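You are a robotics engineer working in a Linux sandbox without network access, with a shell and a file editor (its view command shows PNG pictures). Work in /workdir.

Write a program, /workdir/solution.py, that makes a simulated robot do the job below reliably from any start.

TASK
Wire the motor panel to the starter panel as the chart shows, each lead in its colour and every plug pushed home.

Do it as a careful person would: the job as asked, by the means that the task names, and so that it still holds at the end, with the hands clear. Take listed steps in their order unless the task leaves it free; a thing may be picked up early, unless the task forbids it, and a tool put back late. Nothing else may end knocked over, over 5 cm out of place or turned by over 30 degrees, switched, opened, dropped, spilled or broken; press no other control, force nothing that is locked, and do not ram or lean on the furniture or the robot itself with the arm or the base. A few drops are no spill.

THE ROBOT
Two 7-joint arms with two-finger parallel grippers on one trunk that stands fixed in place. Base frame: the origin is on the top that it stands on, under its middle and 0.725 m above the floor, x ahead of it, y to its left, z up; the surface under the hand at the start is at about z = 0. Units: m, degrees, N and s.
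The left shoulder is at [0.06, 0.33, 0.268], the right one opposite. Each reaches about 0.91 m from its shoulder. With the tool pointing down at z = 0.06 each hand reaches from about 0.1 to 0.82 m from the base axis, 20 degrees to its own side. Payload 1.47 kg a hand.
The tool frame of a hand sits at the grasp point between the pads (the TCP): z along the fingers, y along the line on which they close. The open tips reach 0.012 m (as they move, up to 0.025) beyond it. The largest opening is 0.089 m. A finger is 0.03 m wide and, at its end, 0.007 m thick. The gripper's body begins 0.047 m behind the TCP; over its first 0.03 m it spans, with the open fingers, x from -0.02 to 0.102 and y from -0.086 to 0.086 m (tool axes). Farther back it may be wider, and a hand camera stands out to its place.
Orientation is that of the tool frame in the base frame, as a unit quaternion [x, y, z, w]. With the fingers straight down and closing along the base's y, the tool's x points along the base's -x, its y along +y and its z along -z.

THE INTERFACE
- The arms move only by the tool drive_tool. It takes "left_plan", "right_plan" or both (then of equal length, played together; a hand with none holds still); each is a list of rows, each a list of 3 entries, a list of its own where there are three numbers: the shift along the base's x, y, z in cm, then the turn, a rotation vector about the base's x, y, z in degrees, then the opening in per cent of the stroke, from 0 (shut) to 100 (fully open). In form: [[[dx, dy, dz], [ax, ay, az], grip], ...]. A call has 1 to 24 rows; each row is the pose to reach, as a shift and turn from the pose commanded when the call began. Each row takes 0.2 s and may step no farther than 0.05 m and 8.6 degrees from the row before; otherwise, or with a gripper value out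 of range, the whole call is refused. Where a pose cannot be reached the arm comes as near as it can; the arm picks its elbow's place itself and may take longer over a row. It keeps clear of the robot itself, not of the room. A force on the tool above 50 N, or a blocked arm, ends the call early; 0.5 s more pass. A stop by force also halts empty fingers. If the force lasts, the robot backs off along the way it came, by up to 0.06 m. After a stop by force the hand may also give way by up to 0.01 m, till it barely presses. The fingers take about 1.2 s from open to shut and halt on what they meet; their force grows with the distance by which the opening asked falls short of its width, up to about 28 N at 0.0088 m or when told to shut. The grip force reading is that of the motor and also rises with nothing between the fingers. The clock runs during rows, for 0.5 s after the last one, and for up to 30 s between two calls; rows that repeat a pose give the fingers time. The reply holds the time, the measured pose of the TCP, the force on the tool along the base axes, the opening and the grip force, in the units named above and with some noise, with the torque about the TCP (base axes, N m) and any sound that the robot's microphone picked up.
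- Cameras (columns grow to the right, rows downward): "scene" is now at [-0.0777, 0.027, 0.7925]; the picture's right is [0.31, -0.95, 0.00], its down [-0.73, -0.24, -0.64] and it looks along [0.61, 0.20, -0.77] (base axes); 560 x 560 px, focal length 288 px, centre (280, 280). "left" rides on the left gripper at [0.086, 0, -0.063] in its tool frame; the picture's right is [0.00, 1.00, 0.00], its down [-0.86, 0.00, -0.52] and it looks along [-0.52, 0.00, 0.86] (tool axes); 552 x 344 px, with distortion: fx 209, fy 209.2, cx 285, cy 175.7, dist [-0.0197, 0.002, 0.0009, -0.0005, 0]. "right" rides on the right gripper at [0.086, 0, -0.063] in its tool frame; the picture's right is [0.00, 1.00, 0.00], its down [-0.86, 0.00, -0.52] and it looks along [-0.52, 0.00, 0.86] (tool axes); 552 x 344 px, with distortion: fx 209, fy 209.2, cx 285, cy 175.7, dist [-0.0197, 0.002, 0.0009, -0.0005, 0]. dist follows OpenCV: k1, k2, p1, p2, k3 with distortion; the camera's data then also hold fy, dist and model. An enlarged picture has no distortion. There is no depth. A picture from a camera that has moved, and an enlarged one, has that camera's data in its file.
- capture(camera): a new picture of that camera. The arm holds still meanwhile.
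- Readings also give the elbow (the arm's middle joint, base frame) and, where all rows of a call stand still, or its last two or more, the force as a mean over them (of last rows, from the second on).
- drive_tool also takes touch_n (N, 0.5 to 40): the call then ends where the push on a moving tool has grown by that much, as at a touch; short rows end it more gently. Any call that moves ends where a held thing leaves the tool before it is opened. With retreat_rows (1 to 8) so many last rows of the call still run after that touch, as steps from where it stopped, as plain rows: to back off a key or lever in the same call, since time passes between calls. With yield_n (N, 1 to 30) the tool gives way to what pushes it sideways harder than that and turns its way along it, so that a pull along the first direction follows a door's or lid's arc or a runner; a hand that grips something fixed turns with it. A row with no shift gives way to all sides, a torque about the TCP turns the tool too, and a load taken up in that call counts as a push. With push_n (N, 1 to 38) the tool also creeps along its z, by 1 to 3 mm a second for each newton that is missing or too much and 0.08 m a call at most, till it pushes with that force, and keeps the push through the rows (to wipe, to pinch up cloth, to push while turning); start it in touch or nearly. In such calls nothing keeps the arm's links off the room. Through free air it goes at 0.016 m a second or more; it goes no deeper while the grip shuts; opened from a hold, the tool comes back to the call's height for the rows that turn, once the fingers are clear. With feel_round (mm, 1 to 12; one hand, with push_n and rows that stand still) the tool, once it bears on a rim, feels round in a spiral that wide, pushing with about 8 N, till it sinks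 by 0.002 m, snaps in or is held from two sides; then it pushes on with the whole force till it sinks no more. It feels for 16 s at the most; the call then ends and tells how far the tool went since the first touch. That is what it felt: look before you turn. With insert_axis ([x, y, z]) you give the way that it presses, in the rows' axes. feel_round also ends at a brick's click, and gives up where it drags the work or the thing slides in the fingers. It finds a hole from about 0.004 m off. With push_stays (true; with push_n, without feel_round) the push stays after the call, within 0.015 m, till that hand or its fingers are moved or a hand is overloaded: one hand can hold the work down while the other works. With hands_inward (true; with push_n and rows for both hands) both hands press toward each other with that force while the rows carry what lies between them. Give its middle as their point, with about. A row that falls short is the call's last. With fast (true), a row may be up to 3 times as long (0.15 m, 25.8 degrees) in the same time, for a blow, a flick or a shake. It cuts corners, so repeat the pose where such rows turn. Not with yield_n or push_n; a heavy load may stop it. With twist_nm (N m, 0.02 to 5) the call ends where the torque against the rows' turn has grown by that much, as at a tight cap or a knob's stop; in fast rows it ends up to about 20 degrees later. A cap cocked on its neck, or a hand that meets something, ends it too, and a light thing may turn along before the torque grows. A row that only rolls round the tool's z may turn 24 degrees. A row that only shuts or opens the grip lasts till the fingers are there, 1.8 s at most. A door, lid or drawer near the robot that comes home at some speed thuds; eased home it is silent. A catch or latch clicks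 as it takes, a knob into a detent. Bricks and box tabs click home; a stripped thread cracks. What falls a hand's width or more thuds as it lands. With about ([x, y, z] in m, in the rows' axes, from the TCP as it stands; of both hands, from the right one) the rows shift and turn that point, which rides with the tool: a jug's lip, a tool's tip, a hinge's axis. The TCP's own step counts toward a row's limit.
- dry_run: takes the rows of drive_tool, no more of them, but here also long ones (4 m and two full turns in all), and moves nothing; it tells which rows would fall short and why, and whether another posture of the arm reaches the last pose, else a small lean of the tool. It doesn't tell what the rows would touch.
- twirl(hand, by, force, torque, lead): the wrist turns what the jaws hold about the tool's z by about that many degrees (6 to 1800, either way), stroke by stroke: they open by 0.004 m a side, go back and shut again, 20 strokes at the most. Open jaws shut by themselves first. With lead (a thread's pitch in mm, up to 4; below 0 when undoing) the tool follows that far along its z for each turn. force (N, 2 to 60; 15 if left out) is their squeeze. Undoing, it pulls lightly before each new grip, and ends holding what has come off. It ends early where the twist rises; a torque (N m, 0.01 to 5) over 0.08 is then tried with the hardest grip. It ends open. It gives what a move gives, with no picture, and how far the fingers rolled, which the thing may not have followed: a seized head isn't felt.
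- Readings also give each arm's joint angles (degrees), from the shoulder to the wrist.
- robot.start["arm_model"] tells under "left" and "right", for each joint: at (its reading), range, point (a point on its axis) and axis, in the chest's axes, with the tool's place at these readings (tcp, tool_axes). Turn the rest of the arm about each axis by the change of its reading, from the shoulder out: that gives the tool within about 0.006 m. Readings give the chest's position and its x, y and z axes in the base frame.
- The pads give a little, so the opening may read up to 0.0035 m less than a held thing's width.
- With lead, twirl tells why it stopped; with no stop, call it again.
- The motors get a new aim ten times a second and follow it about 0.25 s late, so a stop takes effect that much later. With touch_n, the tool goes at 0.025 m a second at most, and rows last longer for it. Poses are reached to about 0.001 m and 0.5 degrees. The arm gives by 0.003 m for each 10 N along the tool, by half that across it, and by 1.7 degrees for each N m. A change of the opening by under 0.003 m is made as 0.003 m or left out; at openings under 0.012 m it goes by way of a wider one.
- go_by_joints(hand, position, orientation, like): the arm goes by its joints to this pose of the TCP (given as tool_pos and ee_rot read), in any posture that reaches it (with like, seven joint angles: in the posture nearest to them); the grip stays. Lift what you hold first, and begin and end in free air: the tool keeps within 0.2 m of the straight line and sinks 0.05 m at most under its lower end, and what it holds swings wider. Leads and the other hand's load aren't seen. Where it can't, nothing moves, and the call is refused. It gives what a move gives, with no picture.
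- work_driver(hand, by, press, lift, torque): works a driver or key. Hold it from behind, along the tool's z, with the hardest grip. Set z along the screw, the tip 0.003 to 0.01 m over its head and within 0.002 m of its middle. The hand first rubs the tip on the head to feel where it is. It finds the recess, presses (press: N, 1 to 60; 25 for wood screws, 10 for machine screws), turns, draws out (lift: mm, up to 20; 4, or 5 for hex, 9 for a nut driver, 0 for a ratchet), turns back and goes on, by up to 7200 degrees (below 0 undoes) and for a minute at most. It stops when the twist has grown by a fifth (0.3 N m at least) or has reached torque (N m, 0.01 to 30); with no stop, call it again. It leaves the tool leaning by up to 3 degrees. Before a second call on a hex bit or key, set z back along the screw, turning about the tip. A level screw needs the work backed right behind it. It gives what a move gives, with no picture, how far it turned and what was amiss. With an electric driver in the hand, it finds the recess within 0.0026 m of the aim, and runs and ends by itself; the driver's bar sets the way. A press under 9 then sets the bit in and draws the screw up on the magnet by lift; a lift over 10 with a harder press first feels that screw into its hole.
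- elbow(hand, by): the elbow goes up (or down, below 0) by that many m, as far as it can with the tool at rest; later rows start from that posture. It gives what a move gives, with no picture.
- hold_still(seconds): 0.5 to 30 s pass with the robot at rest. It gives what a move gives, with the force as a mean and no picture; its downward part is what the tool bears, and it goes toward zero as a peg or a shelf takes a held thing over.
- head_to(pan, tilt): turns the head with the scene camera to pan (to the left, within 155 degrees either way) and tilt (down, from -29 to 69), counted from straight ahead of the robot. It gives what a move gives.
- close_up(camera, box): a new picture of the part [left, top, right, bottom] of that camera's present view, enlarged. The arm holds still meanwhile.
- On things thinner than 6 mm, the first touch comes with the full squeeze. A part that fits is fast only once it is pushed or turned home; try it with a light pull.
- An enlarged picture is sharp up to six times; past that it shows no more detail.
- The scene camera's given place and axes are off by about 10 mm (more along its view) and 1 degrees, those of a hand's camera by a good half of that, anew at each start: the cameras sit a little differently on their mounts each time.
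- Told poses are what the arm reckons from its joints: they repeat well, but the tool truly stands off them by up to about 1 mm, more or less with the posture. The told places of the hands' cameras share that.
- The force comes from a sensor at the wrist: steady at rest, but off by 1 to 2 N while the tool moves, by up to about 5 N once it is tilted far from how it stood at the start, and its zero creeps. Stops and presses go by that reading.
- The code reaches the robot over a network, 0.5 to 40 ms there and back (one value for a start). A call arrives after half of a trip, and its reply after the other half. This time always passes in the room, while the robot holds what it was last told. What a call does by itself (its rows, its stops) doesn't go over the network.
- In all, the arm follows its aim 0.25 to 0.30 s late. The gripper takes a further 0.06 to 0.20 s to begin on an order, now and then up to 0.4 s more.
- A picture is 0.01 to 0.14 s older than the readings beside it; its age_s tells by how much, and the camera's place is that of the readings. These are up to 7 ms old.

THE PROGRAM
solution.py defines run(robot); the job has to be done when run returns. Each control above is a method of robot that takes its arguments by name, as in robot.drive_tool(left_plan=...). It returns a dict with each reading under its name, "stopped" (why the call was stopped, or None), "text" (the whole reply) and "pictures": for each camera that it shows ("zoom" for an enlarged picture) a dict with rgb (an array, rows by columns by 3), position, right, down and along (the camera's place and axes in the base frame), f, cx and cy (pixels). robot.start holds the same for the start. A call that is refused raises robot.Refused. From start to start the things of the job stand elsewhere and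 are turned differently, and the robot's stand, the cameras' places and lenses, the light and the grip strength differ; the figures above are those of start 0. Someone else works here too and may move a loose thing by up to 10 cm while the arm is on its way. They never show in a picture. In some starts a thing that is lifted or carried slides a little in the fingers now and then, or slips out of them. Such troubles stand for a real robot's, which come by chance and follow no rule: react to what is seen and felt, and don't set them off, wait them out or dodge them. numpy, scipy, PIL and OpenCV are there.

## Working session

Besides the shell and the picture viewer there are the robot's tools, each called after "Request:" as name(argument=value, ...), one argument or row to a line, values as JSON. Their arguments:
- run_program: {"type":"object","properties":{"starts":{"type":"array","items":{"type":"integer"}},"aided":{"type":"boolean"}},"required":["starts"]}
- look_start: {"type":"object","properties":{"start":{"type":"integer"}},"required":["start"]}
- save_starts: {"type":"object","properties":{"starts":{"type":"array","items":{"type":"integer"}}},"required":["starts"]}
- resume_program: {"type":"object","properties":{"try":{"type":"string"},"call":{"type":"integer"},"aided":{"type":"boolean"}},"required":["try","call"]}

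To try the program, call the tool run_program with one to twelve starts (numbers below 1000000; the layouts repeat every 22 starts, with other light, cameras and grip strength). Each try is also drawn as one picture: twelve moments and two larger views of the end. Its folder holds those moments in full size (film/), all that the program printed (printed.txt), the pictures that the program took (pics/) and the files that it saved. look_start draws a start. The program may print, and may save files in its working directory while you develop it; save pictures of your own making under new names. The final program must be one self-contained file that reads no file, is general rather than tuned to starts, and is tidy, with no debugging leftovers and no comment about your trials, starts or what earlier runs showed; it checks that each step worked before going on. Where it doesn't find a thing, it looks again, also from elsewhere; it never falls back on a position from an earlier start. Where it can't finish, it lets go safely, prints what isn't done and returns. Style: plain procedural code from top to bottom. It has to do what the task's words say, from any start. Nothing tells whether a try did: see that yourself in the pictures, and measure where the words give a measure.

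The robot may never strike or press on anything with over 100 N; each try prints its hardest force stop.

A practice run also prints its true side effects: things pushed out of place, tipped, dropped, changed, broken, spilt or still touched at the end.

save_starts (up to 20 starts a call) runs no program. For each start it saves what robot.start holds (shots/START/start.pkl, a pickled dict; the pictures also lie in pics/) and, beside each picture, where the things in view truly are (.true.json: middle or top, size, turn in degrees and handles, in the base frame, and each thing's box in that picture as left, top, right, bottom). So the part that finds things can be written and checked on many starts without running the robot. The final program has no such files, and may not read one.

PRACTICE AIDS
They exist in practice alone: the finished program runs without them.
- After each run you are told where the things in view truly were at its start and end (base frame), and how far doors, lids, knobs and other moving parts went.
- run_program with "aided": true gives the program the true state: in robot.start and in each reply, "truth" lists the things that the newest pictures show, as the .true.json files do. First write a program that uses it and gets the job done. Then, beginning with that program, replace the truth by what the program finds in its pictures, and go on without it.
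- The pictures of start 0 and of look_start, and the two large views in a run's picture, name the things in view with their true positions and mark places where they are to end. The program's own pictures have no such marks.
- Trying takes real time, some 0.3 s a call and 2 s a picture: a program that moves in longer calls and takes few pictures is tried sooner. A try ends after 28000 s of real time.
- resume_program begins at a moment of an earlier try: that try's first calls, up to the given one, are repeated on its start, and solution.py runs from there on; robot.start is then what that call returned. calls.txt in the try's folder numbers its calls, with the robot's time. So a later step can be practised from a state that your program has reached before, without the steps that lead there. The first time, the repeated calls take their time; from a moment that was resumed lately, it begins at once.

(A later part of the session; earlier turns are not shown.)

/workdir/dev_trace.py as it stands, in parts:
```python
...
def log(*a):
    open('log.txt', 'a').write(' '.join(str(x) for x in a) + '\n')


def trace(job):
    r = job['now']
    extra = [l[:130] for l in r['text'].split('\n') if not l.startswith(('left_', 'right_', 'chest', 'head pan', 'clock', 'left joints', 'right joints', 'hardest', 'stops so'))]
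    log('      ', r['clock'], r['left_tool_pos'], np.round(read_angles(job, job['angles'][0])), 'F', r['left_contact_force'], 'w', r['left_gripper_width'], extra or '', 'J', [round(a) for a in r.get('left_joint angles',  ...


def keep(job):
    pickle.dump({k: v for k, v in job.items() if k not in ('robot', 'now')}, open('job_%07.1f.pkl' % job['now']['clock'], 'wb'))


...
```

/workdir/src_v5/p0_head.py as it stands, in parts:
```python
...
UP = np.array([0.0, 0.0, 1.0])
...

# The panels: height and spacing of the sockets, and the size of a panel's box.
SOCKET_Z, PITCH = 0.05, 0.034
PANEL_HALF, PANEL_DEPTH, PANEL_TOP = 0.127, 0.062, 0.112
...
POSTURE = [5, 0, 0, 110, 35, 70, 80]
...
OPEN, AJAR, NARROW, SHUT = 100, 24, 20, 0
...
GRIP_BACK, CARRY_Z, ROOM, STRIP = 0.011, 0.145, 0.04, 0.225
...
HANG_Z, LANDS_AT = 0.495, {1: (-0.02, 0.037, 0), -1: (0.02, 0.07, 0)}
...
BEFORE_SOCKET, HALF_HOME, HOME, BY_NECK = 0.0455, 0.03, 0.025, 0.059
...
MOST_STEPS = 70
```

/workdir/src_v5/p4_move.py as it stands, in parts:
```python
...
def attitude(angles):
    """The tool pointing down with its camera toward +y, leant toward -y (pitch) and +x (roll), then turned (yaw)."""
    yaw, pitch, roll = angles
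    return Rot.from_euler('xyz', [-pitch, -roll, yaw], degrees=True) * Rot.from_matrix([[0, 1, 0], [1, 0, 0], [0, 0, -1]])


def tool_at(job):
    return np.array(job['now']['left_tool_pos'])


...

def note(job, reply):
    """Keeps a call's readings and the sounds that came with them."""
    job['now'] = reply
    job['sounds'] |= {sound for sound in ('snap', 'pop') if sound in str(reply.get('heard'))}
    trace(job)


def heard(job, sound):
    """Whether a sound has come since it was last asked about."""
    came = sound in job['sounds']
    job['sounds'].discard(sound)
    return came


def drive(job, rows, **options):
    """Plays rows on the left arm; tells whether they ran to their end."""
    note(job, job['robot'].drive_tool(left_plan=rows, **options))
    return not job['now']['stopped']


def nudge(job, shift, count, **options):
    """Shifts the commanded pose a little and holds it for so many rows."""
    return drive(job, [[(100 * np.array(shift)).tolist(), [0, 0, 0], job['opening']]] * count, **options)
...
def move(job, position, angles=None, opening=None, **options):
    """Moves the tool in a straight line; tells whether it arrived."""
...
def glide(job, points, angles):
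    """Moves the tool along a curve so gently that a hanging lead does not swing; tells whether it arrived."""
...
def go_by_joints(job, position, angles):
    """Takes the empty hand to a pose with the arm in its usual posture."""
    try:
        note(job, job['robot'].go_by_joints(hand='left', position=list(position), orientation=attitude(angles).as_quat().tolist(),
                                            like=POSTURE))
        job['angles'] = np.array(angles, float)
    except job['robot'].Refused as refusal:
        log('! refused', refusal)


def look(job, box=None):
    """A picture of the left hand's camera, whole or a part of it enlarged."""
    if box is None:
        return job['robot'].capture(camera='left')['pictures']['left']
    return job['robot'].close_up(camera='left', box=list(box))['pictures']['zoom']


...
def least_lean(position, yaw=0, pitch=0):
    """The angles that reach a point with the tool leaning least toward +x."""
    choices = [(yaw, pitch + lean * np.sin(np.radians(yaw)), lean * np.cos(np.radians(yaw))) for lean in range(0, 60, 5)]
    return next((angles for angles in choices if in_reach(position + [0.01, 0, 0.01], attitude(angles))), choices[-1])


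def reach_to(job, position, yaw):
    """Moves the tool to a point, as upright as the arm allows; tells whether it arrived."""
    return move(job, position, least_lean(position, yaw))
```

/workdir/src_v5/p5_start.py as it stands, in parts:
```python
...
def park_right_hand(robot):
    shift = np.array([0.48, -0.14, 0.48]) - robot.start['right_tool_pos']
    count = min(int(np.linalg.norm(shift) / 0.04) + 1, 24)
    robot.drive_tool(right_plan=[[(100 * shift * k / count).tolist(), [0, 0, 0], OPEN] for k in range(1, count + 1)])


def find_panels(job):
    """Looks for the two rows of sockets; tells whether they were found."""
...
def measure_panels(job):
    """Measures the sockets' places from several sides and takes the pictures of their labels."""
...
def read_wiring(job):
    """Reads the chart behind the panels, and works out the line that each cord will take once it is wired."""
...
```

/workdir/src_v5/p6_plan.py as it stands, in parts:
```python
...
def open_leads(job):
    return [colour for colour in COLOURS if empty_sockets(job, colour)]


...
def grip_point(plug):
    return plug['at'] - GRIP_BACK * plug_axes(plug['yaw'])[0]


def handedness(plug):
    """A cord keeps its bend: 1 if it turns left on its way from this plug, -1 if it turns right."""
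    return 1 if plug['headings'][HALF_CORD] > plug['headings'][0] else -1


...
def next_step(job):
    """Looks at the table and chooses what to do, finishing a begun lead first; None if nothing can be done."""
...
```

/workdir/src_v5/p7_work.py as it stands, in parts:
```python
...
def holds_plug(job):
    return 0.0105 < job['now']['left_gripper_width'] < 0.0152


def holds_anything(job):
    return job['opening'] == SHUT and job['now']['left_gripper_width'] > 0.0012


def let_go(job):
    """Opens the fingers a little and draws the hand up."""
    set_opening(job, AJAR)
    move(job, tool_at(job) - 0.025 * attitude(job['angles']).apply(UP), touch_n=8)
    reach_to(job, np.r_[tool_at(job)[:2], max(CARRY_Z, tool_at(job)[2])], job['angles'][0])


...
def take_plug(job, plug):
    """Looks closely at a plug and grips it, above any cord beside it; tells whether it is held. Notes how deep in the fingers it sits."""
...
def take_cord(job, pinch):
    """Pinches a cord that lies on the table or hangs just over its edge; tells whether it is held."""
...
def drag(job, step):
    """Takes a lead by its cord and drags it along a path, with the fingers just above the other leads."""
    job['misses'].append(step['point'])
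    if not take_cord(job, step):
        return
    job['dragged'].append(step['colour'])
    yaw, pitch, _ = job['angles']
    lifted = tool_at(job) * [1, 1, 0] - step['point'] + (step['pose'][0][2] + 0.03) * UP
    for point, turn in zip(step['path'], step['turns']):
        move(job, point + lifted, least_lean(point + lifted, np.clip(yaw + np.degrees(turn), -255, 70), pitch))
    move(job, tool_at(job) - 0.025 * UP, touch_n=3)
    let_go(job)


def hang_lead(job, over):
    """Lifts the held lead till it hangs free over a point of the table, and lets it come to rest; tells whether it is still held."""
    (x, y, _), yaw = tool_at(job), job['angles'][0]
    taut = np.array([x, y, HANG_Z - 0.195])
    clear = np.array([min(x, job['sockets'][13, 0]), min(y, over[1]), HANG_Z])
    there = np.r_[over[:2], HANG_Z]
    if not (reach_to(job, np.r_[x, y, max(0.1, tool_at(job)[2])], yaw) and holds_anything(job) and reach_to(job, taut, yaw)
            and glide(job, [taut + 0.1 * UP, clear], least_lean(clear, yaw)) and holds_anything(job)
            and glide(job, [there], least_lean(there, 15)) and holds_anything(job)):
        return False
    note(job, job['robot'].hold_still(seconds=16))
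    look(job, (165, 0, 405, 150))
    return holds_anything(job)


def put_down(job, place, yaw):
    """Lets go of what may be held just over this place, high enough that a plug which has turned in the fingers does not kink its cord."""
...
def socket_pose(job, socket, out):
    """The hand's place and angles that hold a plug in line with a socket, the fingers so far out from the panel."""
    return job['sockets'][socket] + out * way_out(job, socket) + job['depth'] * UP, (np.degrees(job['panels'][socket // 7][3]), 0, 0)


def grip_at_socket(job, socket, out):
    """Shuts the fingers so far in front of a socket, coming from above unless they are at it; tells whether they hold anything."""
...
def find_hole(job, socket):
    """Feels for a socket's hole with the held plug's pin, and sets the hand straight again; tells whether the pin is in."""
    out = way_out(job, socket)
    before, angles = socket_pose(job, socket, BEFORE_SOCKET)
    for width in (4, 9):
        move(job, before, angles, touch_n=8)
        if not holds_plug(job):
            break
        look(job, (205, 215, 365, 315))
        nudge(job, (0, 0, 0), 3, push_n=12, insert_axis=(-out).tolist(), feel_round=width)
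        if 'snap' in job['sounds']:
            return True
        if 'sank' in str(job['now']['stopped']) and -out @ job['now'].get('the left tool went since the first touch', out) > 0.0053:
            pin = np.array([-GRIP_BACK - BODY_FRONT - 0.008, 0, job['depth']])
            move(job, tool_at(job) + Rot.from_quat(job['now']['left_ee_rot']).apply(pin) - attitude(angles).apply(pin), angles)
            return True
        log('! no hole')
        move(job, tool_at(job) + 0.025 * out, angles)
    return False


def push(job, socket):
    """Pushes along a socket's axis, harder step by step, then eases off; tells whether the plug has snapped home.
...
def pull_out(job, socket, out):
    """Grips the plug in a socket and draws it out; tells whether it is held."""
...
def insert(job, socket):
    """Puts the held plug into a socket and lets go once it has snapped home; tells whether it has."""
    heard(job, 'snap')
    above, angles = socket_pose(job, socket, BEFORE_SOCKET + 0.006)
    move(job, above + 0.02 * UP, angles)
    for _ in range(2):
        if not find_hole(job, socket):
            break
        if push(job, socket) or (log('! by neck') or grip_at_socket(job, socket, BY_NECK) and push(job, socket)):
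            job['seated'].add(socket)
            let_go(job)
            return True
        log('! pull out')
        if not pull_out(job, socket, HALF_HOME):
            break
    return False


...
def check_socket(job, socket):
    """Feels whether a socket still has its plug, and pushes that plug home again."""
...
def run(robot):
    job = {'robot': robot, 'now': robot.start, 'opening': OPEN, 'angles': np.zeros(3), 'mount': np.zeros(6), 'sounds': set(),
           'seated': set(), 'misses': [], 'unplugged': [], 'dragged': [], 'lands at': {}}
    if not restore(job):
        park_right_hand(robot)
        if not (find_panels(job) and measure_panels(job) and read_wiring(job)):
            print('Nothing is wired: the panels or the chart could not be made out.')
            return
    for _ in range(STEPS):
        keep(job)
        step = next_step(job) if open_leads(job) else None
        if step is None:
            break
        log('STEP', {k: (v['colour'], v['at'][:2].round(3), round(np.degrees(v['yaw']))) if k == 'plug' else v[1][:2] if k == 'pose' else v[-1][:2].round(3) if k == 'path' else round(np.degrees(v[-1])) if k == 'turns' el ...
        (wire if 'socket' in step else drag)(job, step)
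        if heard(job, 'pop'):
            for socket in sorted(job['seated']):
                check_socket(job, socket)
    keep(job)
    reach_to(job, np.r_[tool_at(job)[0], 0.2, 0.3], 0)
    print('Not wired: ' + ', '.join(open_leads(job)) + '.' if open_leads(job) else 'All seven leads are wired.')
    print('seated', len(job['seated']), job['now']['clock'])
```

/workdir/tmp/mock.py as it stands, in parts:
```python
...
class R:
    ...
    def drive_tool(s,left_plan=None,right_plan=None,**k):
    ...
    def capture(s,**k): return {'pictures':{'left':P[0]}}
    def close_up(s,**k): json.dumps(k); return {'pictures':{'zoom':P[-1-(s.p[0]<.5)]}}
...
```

View /workdir/runs/026_start28/film.png

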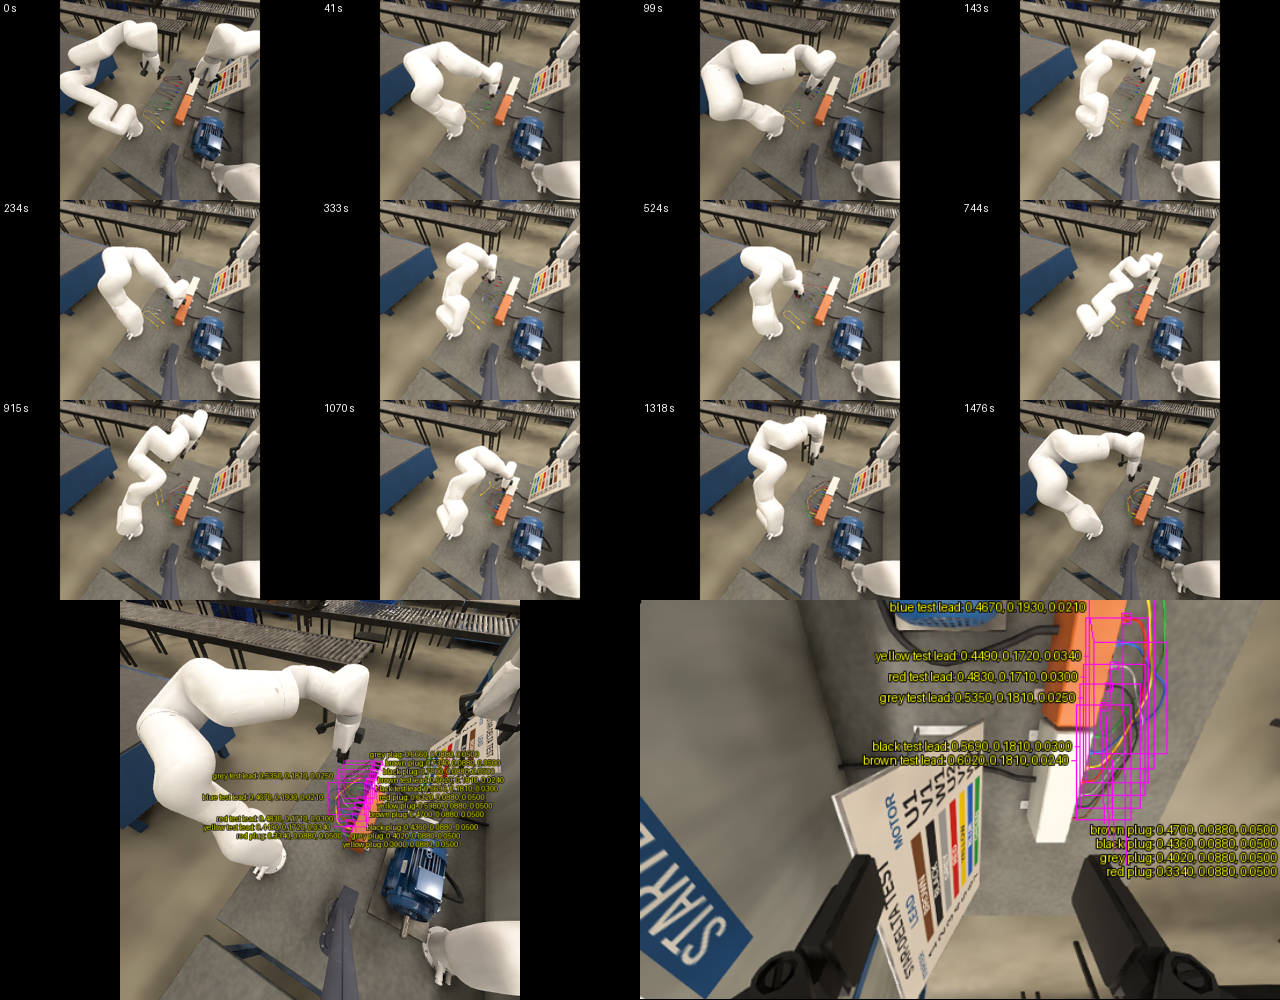

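```bash
cd /workdir; head -c 2500 runs/026_start28/calls.txt; echo ...; sed -n 60,75p runs/026_start28/calls.txt | cut -c1-300; cat tmp/mock.py; cat tmp/steps.py; python -m pyflakes --version; nproc
```

```text
1 1.8 s drive_tool
2 6.5 s go_by_joints
3 7.2 s drive_tool
4 7.2 s capture
5 8.8 s drive_tool
6 8.8 s capture
7 8.8 s close_up
8 10.8 s drive_tool
9 10.8 s capture
10 12.9 s drive_tool
11 12.9 s capture
12 14.8 s drive_tool
13 14.9 s capture
14 17.0 s drive_tool
15 17.0 s capture
16 19.1 s drive_tool
17 19.1 s capture
18 19.1 s close_up
19 23.1 s drive_tool
20 23.1 s close_up
21 26.6 s drive_tool
22 26.7 s close_up
23 32.4 s drive_tool
24 32.4 s close_up
25 41.4 s drive_tool
26 41.4 s close_up
27 42.8 s drive_tool
28 43.8 s drive_tool
29 45.2 s drive_tool
30 46.4 s drive_tool
31 47.3 s drive_tool
32 48.8 s drive_tool
33 54.2 s drive_tool
34 59.5 s drive_tool
35 76.0 s hold_still
36 76.0 s close_up
37 81.3 s drive_tool
38 82.9 s drive_tool
39 83.8 s drive_tool
40 85.2 s drive_tool
41 85.2 s close_up
42 88.4 s drive_tool
43 89.1 s drive_tool
44 90.7 s drive_tool
45 92.2 s drive_tool
46 93.1 s drive_tool
47 94.0 s drive_tool
48 95.0 s drive_tool
49 96.5 s drive_tool
50 97.4 s drive_tool
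51 99.1 s drive_tool
52 99.2 s close_up
53 103.3 s drive_tool
54 103.3 s close_up
55 104.4 s drive_tool
56 105.4 s drive_tool
57 106.9 s drive_tool
58 108.0 s drive_tool
59 109.1 s drive_tool
60 111.8 s drive_tool
61 112.8 s drive_tool
62 114.1 s drive_tool
63 114.2 s close_up
64 117.5 s drive_tool
65 118.2 s drive_tool
66 119.8 s drive_tool
67 121.3 s drive_tool
68 122.2 s drive_tool
69 123.1 s drive_tool
70 124.2 s drive_tool
71 125.8 s drive_tool
72 126.7 s drive_tool
73 128.8 s drive_tool
74 128.8 s close_up
75 134.7 s drive_tool
76 134.7 s close_up
77 143.2 s drive_tool
78 143.3 s close_up
79 144.6 s drive_tool
80 145.5 s drive_tool
81 147.0 s drive_tool
82 148.3 s drive_tool
83 149.3 s drive_tool
84 151.0 s drive_tool
85 156.3 s drive_tool
86 161.9 s drive_tool
87 178.4 s hold_still
88 178.4 s close_up
89 183.8 s drive_tool
90 185.4 s drive_tool
91 186.3 s drive_tool
92 187.8 s drive_tool
93 187.8 s close_up
94 191.3 s drive_tool
95 192.0 s drive_tool
96 193.5 s drive_tool
97 195.1 s drive_tool
98 196.6 s drive_tool
99 197.5 s drive_tool
100 198.4 s drive_tool
101 199.3 s drive_tool
102 200.5 s drive_tool
103 202.2 s drive_tool
104 203.1 s drive_tool
105 204.9 s drive_tool
106 205.0 s close_up
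107 209.8 s drive_tool
108 209.8 s close_up
109 211.1 s drive_tool
110 212.0 s drive_tool
111 213.5 s drive_tool
112 214.8 s drive_tool
113 216.0 s drive_tool
114 219.2 s drive_tool
115 220.2 s drive_tool
116 221.6 s drive_tool
117 221.6 s close_up
118 224.6 s drive_tool
119 225.3 ...
60 111.8 s drive_tool
61 112.8 s drive_tool
62 114.1 s drive_tool
63 114.2 s close_up
64 117.5 s drive_tool
65 118.2 s drive_tool
66 119.8 s drive_tool
67 121.3 s drive_tool
68 122.2 s drive_tool
69 123.1 s drive_tool
70 124.2 s drive_tool
71 125.8 s drive_tool
72 126.7 s drive_tool
73 128.8 s drive_tool
74 128.8 s close_up
75 134.7 s drive_tool
import lib, json, random, sys, os, time
from lib import *
os.chdir('/workdir/tmp')
g={}; exec(open('/workdir/solution.py').read(),g)
g['keep']=lambda job: None
s=int(sys.argv[2]) if len(sys.argv)>2 else 11
P=pics_of(f'015_start{s}'); m,p=cal_of(f'015_start{s}')
W={'brown': (6, 13), 'black': (5, 12), 'grey': (4, 11), 'red': (2, 10), 'yellow': (1, 9), 'blue': (3, 8), 'green': (0, 7)}
class R:
    class Refused(Exception): pass
    def __init__(s):
        s.p=np.array([.5,.2,.25]); s.r=attitude((0,0,0)); s.w=.08; s.t=0; s.start=s.rep(); s.start['right_tool_pos']=[.4,0,.3]
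    def rep(s,text='',stop=None):
        return {'left_tool_pos':s.p.tolist(),'left_ee_rot':s.r.as_quat().tolist(),'left_gripper_width':s.w,'left_contact_force':[0,random.choice([0,5]),0],'clock':s.t,'text':text,'heard':text[7:],'the left tool went since the first touch':[0,random.choice([-.003,-.01,-.01]),0],'stopped':stop,'left_joint angles':[0]*7}
    def drive_tool(s,left_plan=None,right_plan=None,**k):
        json.dumps([left_plan,right_plan,k])
        if left_plan is None: return s.rep()
        assert 1<=len(left_plan)<=24
        a,b=np.zeros(3),Rot.identity()
        for row in left_plan:
            r=Rot.from_rotvec(row[1],degrees=True)
            assert np.linalg.norm(row[0]-a)<=5 and np.degrees((r*b.inv()).magnitude())<=8.6
            a,b=np.array(row[0]),r
        s.p=s.p+a/100; s.r=b*s.r; s.t+=.2*len(left_plan)+.5
        s.w=row[2]*.00089 if row[2] else (s.w if s.w<.014 and random.random()>.01 else random.choice([.0124]*8+[0,.0135,.003,.003,.003]))
        if 'push_n' in k:
            s.p=s.p+[0,-random.choice([.005,.012,.012]),0]; s.r=Rot.from_rotvec([.04,0,0])*s.r
            return s.rep(random.choice(['heard: snap']+['']*6),stop='it sank' if 'feel_round' in k else None)
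        return s.rep(random.choice(['']*200+['heard: pop']),stop='x' if random.random()<.02 else None)
    def go_by_joints(s,**k): json.dumps(k); return s.rep()
    def capture(s,**k): return {'pictures':{'left':P[0]}}
    def close_up(s,**k): json.dumps(k); return {'pictures':{'zoom':P[-1-(s.p[0]<.5)]}}
    def hold_still(s,**k): return s.rep()
def prep(job):
    job.update(mount=m,panels=p,wiring=W,angles=np.zeros(3)); job['strip']=.3; job['sockets']=np.vstack([panel_sockets(x) for x in p]); job['arcs']={c:cord_arc(*job['sockets'][list(q)]) for c,q in W.items()}
    return True
g['find_panels']=g['measure_panels']=g['read_wiring']=prep
osv=g['survey']; cache={}
def sv(job,colours,places,at_least):
    if 'a' not in cache: cache['a']=osv(job,COLOURS,[(.27,.166,.47),(.66,.166,.47)],2)
    return cache['a'][0],[q for q in cache['a'][1] if q['colour'] in colours]
g['survey']=sv
ofp=g['find_plugs']
g['STEPS']=30
for seed in range(int(sys.argv[1])):
    random.seed(seed); t=time.time(); g['run'](R()); print(time.time()-t)
import sys,re,glob
# one line per step with its notable events
for run in sys.argv[1:]:
    L=open(glob.glob(f'/workdir/runs/{run}')[0]+'/log.txt').read().split('\n'); print('==',run)
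    cur=None; t=0; n=0
    for i,l in enumerate(L):
        m=re.match(r'\s+([\d.]+) \[',l)
        if m: t=float(m.group(1))
        if l.startswith('STEP'):
            if cur: print(cur)
            n+=1; cur='%d L%d t%d '%(n,i+1,t)+re.sub(r"array|[{}()'\[\]]|, 0.0062|plug|  +",'',l[5:]).replace(': ',' ').replace('0.','.').replace(', ',',')
        elif cur:
            if l.startswith('survey') and not l.startswith('survey 2') and not l.startswith('survey 1'): cur+=' |sv'+l[7]
            if 'near []' in l: cur+=' NOTSEEN'
            if l.startswith('   dry'): cur+=' dry'
            if l.startswith('!'): cur+=' '+l
            for k,v in (('snap','S'),('pop','POP'),('thud','THUD'),('left the tool','SLIP'),('above 50','F50'),('blocked','BLOCK'),('changed by as much','t'),('in row 3 (left hand): it sank','f'),('gave up','GAVEUP')):
                if m and k in l: cur+=' '+v
            if m and 'stopped' in l and not any(k in l for k in ('left the tool','changed by as much','it sank')): cur+=' <'+l[l.index('stopped')+28:][:28]+'>'
    print(cur)
2
python3.13: No module named pyflakes
```

```bash
cd /workdir; cat > tmp/tidy1.py <<'EOF'
import re
def sub(path, old, new, count=1):
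    s = open(path).read()
    assert s.count(old) >= 1, (path, old)
    assert count != 1 or s.count(old) == 1, (path, old, s.count(old))
    open(path, 'w').write(s.replace(old, new))
def drop(path, start):
    L = open(path).read().split('\n')
    K = [l for l in L if not l.strip().startswith(start)]
    print(path, start, len(L) - len(K))
    open(path, 'w').write('\n'.join(K))
P4, P5, P6, P7 = 'src/p4_move.py', 'src/p5_start.py', 'src/p6_plan.py', 'src/p7_work.py'
sub(P4, '''def note(job, reply):
    """Keeps a call's readings and the sounds that came with them."""
    job['now'] = reply
    job['sounds'] |= {sound for sound in ('snap', 'pop') if sound in str(reply.get('heard'))}
    trace(job)
''', '''def listen(job, reply):
    """Keeps the sounds that came with a call: a plug snaps as it goes home and pops as it comes out."""
    job['sounds'] |= {sound for sound in ('snap', 'pop') if sound in str(reply.get('heard'))}


def note(job, reply):
    """Keeps a call's readings and sounds."""
    job['now'] = reply
    listen(job, reply)
''')
sub(P4, '''    note(job, job['robot'].drive_tool(left_plan=rows, **options))
    return not job['now']['stopped']
''', '''    try:
        note(job, job['robot'].drive_tool(left_plan=rows, **options))
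    except job['robot'].Refused:
        return False
    return not job['now']['stopped']
''')
sub(P4, '''    """Takes the empty hand to a pose with the arm in its usual posture."""
    try:
        note(job, job['robot'].go_by_joints(hand='left', position=list(position), orientation=attitude(angles).as_quat().tolist(),
                                            like=POSTURE))
        job['angles'] = np.array(angles, float)
    except job['robot'].Refused as refusal:
        log('! refused', refusal)
''', '''    """Takes the empty hand to a pose with the arm in its usual posture; where that is refused, the arm stays as it is."""
    orientation = attitude(angles).as_quat().tolist()
    try:
        note(job, job['robot'].go_by_joints(hand='left', position=list(position), orientation=orientation, like=POSTURE))
    except job['robot'].Refused:
        return
    job['angles'] = np.array(angles, float)
''')
sub(P4, '''    if box is None:
        return job['robot'].capture(camera='left')['pictures']['left']
    return job['robot'].close_up(camera='left', box=list(box))['pictures']['zoom']
''', '''    reply = job['robot'].close_up(camera='left', box=list(box)) if box else job['robot'].capture(camera='left')
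    listen(job, reply)
    return reply['pictures']['zoom' if box else 'left']
''')
for p in (P5, P6, P7):
    drop(p, 'log(')
drop(P7, 'keep(job)')
drop(P7, "print('seated'")
drop(P7, 'look(job, (165')
drop(P7, 'look(job, (205')
sub(P7, "(log('! by neck') or grip_at_socket(job, socket, BY_NECK) and push(job, socket))", "(grip_at_socket(job, socket, BY_NECK) and push(job, socket))")
EOF
python tmp/tidy1.py; sed -n '/^def wire/,$p' src/p7_work.py
```

```text
src/p5_start.py log( 1
src/p6_plan.py log( 3
src/p7_work.py log( 8
src/p7_work.py keep(job) 2
src/p7_work.py print('seated' 1
src/p7_work.py look(job, (165 1
src/p7_work.py look(job, (205 1
def wire(job, step):
    """Takes a plug, from the table or out of a socket, and plugs it in; a first plug's lead is laid out on the way."""
    socket, colour = step['socket'], step['colour']
    if 'unplug' in step:
        job['unplugged'].append(colour)
        job['lands at'][colour][1] = np.clip(job['lands at'][colour][1] + np.clip(0.5 * step['missed by'], -0.025, 0.025), 0.015, 0.085)
        if not pull_out(job, step['unplug'], HOME):
            check_socket(job, step['unplug'])
            return
        move(job, tool_at(job) + [0, 0.05, 0.08])
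    elif not take_plug(job, step['plug']):
        job['misses'].append(grip_point(step['plug']))
        return
    elif 'landing' in step:
        job['lands at'][colour] = np.array(LANDS_AT[handedness(step['plug'])])
    front, angles = socket_pose(job, socket, BEFORE_SOCKET + 0.016)
    front[2] = CARRY_Z
    if 'landing' in step:
        job['misses'].append(step['landing'])
        over = step['landing'] * [1, 1, 0] - job['lands at'][colour]
        bend = np.array([step['landing'][0] + 0.22, over[1], 0.26])
        fallback = (step['landing'] + [0.22, -0.02, 0], 55)
        arrived = hang_lead(job, over) and glide(job, [over + 0.38 * UP, bend], least_lean(bend, 15)) and move(job, front, angles)
    else:
        fallback = (grip_point(step['plug']), job['angles'][0])
        arrived = move(job, np.r_[tool_at(job)[:2], CARRY_Z]) and move(job, front, angles)
    if not (arrived and holds_plug(job) and insert(job, socket)):
        job['misses'].append(fallback[0])
        put_down(job, *fallback)


def check_socket(job, socket):
    """Feels whether a socket still has its plug, and pushes that plug home again."""
    if grip_at_socket(job, socket, HALF_HOME) and holds_plug(job):
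        push(job, socket)
    elif job['opening'] == SHUT and not holds_anything(job):
        job['seated'].discard(socket)
    let_go(job)


def run(robot):
    job = {'robot': robot, 'now': robot.start, 'opening': OPEN, 'angles': np.zeros(3), 'mount': np.zeros(6), 'sounds': set(),
           'seated': set(), 'misses': [], 'unplugged': [], 'dragged': [], 'lands at': {}}
    if not restore(job):
        park_right_hand(robot)
        if not (find_panels(job) and measure_panels(job) and read_wiring(job)):
            print('Nothing is wired: the panels or the chart could not be made out.')
            return
    for _ in range(STEPS):
        step = next_step(job) if open_leads(job) else None
        if step is None:
            break
        (wire if 'socket' in step else drag)(job, step)
        if heard(job, 'pop'):
            for socket in sorted(job['seated']):
                check_socket(job, socket)
    reach_to(job, np.r_[tool_at(job)[0], 0.2, 0.3], 0)
    print('Not wired: ' + ', '.join(open_leads(job)) + '.' if open_leads(job) else 'All seven leads are wired.')
```

```bash
cd /workdir; cat > tmp/tidy2.py <<'EOF'
exec(open('tmp/tidy1.py').read().split("P4, P5")[0])
P7 = 'src/p7_work.py'
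s = open(P7).read()
s = s[:s.index('def wire(job, step):')] + '''def check_socket(job, socket):
    """Feels whether a socket still has its plug, and pushes that plug home again."""
    if grip_at_socket(job, socket, HALF_HOME) and holds_plug(job):
        push(job, socket)
    elif job['opening'] == SHUT and not holds_anything(job):
        job['seated'].discard(socket)
    let_go(job)


def unplug(job, step):
    """Draws a lead's only seated plug out again, so that its other end can be laid out better; tells whether it is held."""
    lands_at = job['lands at'][step['colour']]
    lands_at[1] = np.clip(lands_at[1] + np.clip(0.5 * step['missed by'], -0.025, 0.025), 0.015, 0.085)
    job['unplugged'].append(step['colour'])
    if not pull_out(job, step['unplug'], HOME):
        check_socket(job, step['unplug'])
        return False
    move(job, tool_at(job) + [0, 0.05, 0.08])
    return True


def wire(job, step):
    """Takes a plug, from the table or out of a socket, and plugs it in; says how that went.

    On the way to a lead's first socket, its other end is laid out where it can be taken next."""
    socket, colour = step['socket'], step['colour']
    if 'unplug' in step:
        if not unplug(job, step):
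            return 'could not be unplugged to lay it out anew'
    elif not take_plug(job, step['plug']):
        job['misses'].append(grip_point(step['plug']))
        return 'plug not gripped'
    elif 'landing' in step:
        job['lands at'][colour] = np.array(LANDS_AT[handedness(step['plug'])])
    front, angles = socket_pose(job, socket, BEFORE_SOCKET + 0.016)
    front[2] = CARRY_Z
    if 'landing' in step:
        job['misses'].append(step['landing'])
        over = step['landing'] * [1, 1, 0] - job['lands at'][colour]
        bend = np.array([step['landing'][0] + 0.22, over[1], 0.26])
        rest, yaw = step['landing'] + [0.22, -0.02, 0], 55
        arrived = hang_lead(job, over) and glide(job, [over + 0.38 * UP, bend], least_lean(bend, 15))
    else:
        rest, yaw = grip_point(step['plug']), job['angles'][0]
        arrived = move(job, np.r_[tool_at(job)[:2], CARRY_Z])
    arrived = arrived and move(job, front, angles)
    if not holds_plug(job):
        setback = 'plug slipped in the fingers' if holds_anything(job) else 'plug slipped out of the fingers'
    elif not arrived:
        setback = 'stopped on the way to the socket'
    elif not insert(job, socket):
        setback = 'plug did not go in'
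    else:
        return 'laid out anew' if 'unplug' in step else f'home in the {PANELS[socket // 7]} panel'
    job['misses'].append(rest)
    put_down(job, rest, yaw)
    return setback


# ---------------------------------------------------------------- the job

def run(robot):
    job = {'robot': robot, 'now': robot.start, 'opening': OPEN, 'angles': np.zeros(3), 'mount': np.zeros(6),
           'sounds': set(), 'seated': set(), 'misses': [], 'unplugged': [], 'dragged': [], 'lands at': {}}
    park_right_hand(robot)
    if not (find_panels(job) and measure_panels(job) and read_wiring(job)):
        print('Nothing is wired: the panels or the chart could not be made out.')
        return
    for _ in range(MOST_STEPS):
        step = next_step(job) if open_leads(job) else None
        if step is None:
            break
        outcome = wire(job, step) if 'socket' in step else drag(job, step)
        print(f"{step['colour']}: {outcome}")
        if heard(job, 'pop'):
            for socket in sorted(job['seated']):
                check_socket(job, socket)
    reach_to(job, np.r_[tool_at(job)[0], 0.2, 0.3], 0)
    print(f"Not wired: {', '.join(open_leads(job))}." if open_leads(job) else 'All seven leads are wired.')
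'''
open(P7, 'w').write(s)
sub(P7, '''    """Takes a lead by its cord and drags it along a path, with the fingers just above the other leads."""
    job['misses'].append(step['point'])
    if not take_cord(job, step):
        return
''', '''    """Takes a lead by its cord and drags it along a path, with the fingers just above the other leads; says how that went."""
    job['misses'].append(step['point'])
    if not take_cord(job, step):
        return 'cord not gripped'
''')
sub(P7, '''    move(job, tool_at(job) - 0.025 * UP, touch_n=3)
    let_go(job)
''', '''    held = holds_anything(job)
    move(job, tool_at(job) - 0.025 * UP, touch_n=3)
    let_go(job)
    return 'dragged clear' if held else 'cord slipped out of the fingers'
''')
sub('src/p0_head.py', '''# The panels: height and spacing of the sockets, and the size of a panel's box.
''', '''# The panels, nearest first; the height and spacing of their sockets, and the size of a panel's box.
PANELS = ('motor', 'starter')
''')
EOF
python tmp/tidy2.py; cat src/p*.py | awk 'length>130{n++} length>120{m++} END{print n, m}'; grep -n '.\{131,\}' src/*.py | cut -c1-220
```

```text
19 58
src/p3_leads.py:33:    """The level plane round a point seen from straight above, with a map of each lead colour; columns run along +x, rows along -y."""
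src/p3_leads.py:56:    return {'corner': corner, 'step': step, 'from': cam['at'], 'rgb': rgb, 'light': tint.mean(2) * seen, 'seen': seen, 'maps': maps,
src/p3_leads.py:68:    return cv2.remap(image.astype(np.float32, copy=False), pixels.reshape(-1, 1, 2), None, cv2.INTER_LINEAR).reshape(pixels.shape[:-1])
src/p3z_chart.py:48:    shape = cv2.GaussianBlur(cv2.resize(dark[top:top + height, left:left + width], (40, 24), interpolation=cv2.INTER_AREA), (0, 0), 1.2)
src/p3z_chart.py:67:    likeness = np.array([glyph(row[:, left:left + 132]) for row in np.split(sheet, 7) for left in (60, 608)]) @ np.transpose(labels)
src/p5_start.py:18:            job['panels'] = [np.r_[row[3], np.arctan2(*(row[6] - row[0])[1::-1]), np.linalg.norm(row[6] - row[0]) / 6] for row in rows]
src/p5_start.py:27:        for n, yaw, pitch, below in ((0, 0, 50, -20), (0, -28, 30, -10), (0, 0, 5, 8), (1, 0, 5, 8), (1, 28, 30, -10), (1, 0, 50, -20)):
src/p6_plan.py:92:    return np.any((np.abs(along) < PANEL_HALF + 0.004) & (out < 0.004) & (out > -PANEL_DEPTH - 0.004) & (points[:, 2] < PANEL_TOP + 0.004))
src/p6_plan.py:167:        trouble += 2 * abs(swing) + 5 * ramp(-way[0], 0.9, 0.97) + 2 * (out > 0) + 3 * (gaps.min() < 0.015) + 2 * ramp(-gaps[-1], -0.07, -0.03)
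src/p6_plan.py:197:        return [(plug_trouble(job, views, plugs, plug), {'plug': plug, 'colour': colour, 'socket': empty[0]}) for plug in own] + [again]
src/p6_plan.py:203:        ways.append((base + plug_trouble(job, views, plugs, plug) + 1.5 * (handedness(plug) < 0) - 4 * (job['dragged'][-1:] == [colour]),
src/p6_plan.py:213:    begun = [colour for colour in open_leads(job) if len(empty_sockets(job, colour)) == 1 and job['unplugged'].count(colour) < 4][:1]
src/p7_work.py:51:    """Looks closely at a plug and grips it, above any cord beside it; tells whether it is held. Notes how deep in the fingers it sits."""
src/p7_work.py:55:    angles, cluttered = job['angles'] + [np.degrees(np.arcsin(np.sin(seen['yaw'] - plug['yaw']))), 0, 0], seen['clutter'].max() > 0.06
src/p7_work.py:102:    """Lifts the held lead till it hangs free over a point of the table, and lets it come to rest; tells whether it is still held."""
src/p7_work.py:116:    """Lets go of what may be held just over this place, high enough that a plug which has turned in the fingers does not kink its cord."""
src/p7_work.py:132:    return job['sockets'][socket] + out * way_out(job, socket) + job['depth'] * UP, (np.degrees(job['panels'][socket // 7][3]), 0, 0)
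src/p7_work.py:136:    """Shuts the fingers so far in front of a socket, coming from above unless they are at it; tells whether they hold anything."""
src/p7_work.py:159:        if 'sank' in str(job['now']['stopped']) and -out @ job['now'].get('the left tool went since the first touch', out) > 0.0053:
```

```bash
cd /workdir; grep -n '.\{121,130\}$' src/*.py | awk -F: '{l=$0; sub(/^[^:]*:[^:]*:/,"",l); if (length(l)<=130) print}' | sed 's#src/##'
```

```text
p2_sock.py:11:        for outline in cv2.findContours((red < level * plate).astype(np.uint8), cv2.RETR_LIST, cv2.CHAIN_APPROX_NONE)[0]:
p2_sock.py:23:            if abs(np.linalg.norm(last - first) - 6 * PITCH) < 0.025 and np.cross(last - first, cam['at'] - first)[2] > 0:
p2_sock.py:48:    patch, seen = sample(cam, grid(guess - half * step * (along + UP), step * along, step * UP, 2 * half + 1, 2 * half + 1))
p3_leads.py:35:    points = grid(corner, np.array([step, 0, 0]), np.array([0, -step, 0]), int(2 * half_x / step), int(2 * half_y / step))
p3_leads.py:75:    square = np.array([(a * u, b * v) for u, v in ((1, 0.68), (0.68, 1)) for a in (-1, 1) for b in (-1, 1)]) * PLUG_WIDTH / 2
p3_leads.py:105:    rays = [rear - np.outer([0.018, 0.024, 0.03], plug_axes(plug['yaw'] + turn)[0]) for turn in np.linspace(-0.5, 0.5, 17)]
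p3_leads.py:153:        if not any((np.abs(plug_axes(other['yaw']) @ (plug['at'] - other['at'])) < [0.04, 0.011]).all() for other in kept):
p3_leads.py:165:    """Points along a plug's cord to a little beyond its middle, the cord's heading at each, and how clearly it shows there."""
p3_leads.py:175:        merit = (merit[:, None] - 2 * turns ** 2).ravel() + views_at(views, ridges, np.array([ahead, ahead - step / 2])).mean(0)
p3_leads.py:190:    below, above = (views_at(views, [view['maps'][each['colour']] for view in views], crossing) for each in (plug, other))
p4_move.py:8:    return Rot.from_euler('xyz', [-pitch, -roll, yaw], degrees=True) * Rot.from_matrix([[0, 1, 0], [1, 0, 0], [0, 0, -1]])
p4_move.py:106:    """Takes the empty hand to a pose with the arm in its usual posture; where that is refused, the arm stays as it is."""
p4_move.py:109:        note(job, job['robot'].go_by_joints(hand='left', position=list(position), orientation=orientation, like=POSTURE))
p4_move.py:138:    choices = [(yaw, pitch + lean * np.sin(np.radians(yaw)), lean * np.cos(np.radians(yaw))) for lean in range(0, 60, 5)]
p5_start.py:14:    for x, y, pitch, distance in ((0.5, 0.07, 35, 0.32), (0.5, 0.07, 45, 0.29), (0.44, 0.1, 35, 0.36), (0.56, 0.04, 35, 0.36)):
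p5_start.py:36:            job['labels'] = [label for n in (0, 1) for label in socket_labels(camera(fronts[n], job['mount']), job['panels'][n])]
p5_start.py:43:    for yaw, pitch, distance, half in ((10, 59, 0.43, 150), (30, 59, 0.43, 150), (20, 45, 0.43, 150), (5, 65, 0.5, 200)):
p6_plan.py:36:    behind = eye + (job['sockets'][list(job['wiring'][plug['colour']])] + [0, 0.025, 0] - eye) * eye[2] / (eye[2] - SOCKET_Z)
p6_plan.py:41:    """Looks at the table from these places till the loose plugs of these leads are found; returns the views and the plugs."""
p6_plan.py:46:            seen = [plug for plug in find_plugs(views[-1], colour) if plug['score'] > 0.5 and not in_socket(job, views[-1], plug)]
p6_plan.py:67:    lines = [[plug['at'] + np.outer(np.linspace(PLUG_REAR, PIN_TIP, 9), plug_axes(plug['yaw'])[0]), plug['cord'][:HALF_CORD + 1]]
p6_plan.py:96:    """The hand's place and angles with its fingertips on a point of the table; None if the arm or the panels do not allow it."""
p6_plan.py:113:    return 12 * ramp(ROOM - room(job, point), 0, 0.02) + 3 * sum(np.linalg.norm(point - miss) < 0.012 for miss in job['misses'])
p6_plan.py:121:    crowded = any(in_footprint(outline([other])[1:8], point, plug['yaw'], 0.04, 0.049) for other in plugs if other is not plug)
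p6_plan.py:122:    return common_trouble(job, point) + 10 * clutter(views, plug).mean() + 6 * crowded + 12 * ramp(-plug['score'], -0.74, -0.62)
p6_plan.py:132:            crowded = 8 * in_footprint(others, point, yaw, 0.036, 0.025) + 2 * in_footprint(others, point, yaw, 0.04, 0.04)
p6_plan.py:133:            awkward = 2 * np.log1p(abs(n - HALF_CORD) / 4) + abs(pose[1][1]) / 20 + 3 * ramp(point[1] - job['strip'], 0.11, 0.16)
p6_plan.py:150:    """Ways to drag a plug into the strip by its cord, with their costs: the pinch goes round the plug till it is in line, then
p6_plan.py:168:        trouble += 40 * ramp(ends[:, 1].max() - job['strip'], 0.02, 0.06) + 40 * any(room(job, point) < 0.012 for point in path)
p6_plan.py:214:    wide = sorted([(near + 0.01, 0.166, 0.47), (far - 0.07, 0.166, 0.47)], key=lambda place: abs(place[0] - tool_at(job)[0]))
p7_work.py:34:    view = table_view(camera(look(job, (170, 48, 400, 192)), job['mount']), job['panels'], plug['at'], 0.065, 0.065, 0.0006)
p7_work.py:45:    if pose and (plug['at'] + 0.04 * aside)[1] < job['strip'] + 0.05 and come_down(job, pose[0] + 0.002 * UP, job['angles']):
p7_work.py:86:    """Takes a lead by its cord and drags it along a path, with the fingers just above the other leads; says how that went."""
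p7_work.py:107:    if not (reach_to(job, np.r_[x, y, max(0.1, tool_at(job)[2])], yaw) and holds_anything(job) and reach_to(job, taut, yaw)
p7_work.py:149:    """Feels for a socket's hole with the held plug's pin, and sets the hand straight again; tells whether the pin is in."""
p7_work.py:161:            move(job, tool_at(job) + Rot.from_quat(job['now']['left_ee_rot']).apply(pin) - attitude(angles).apply(pin), angles)
p7_work.py:170:    The arm bends aside under a push, which would jam the pin, so each step shifts the hand to take off the side load."""
p7_work.py:173:        if 'snap' in job['sounds'] or not nudge(job, GIVE * force * slant, 5, push_n=force, insert_axis=(-out).tolist()):
p7_work.py:222:    """Draws a lead's only seated plug out again, so that its other end can be laid out better; tells whether it is held."""
```

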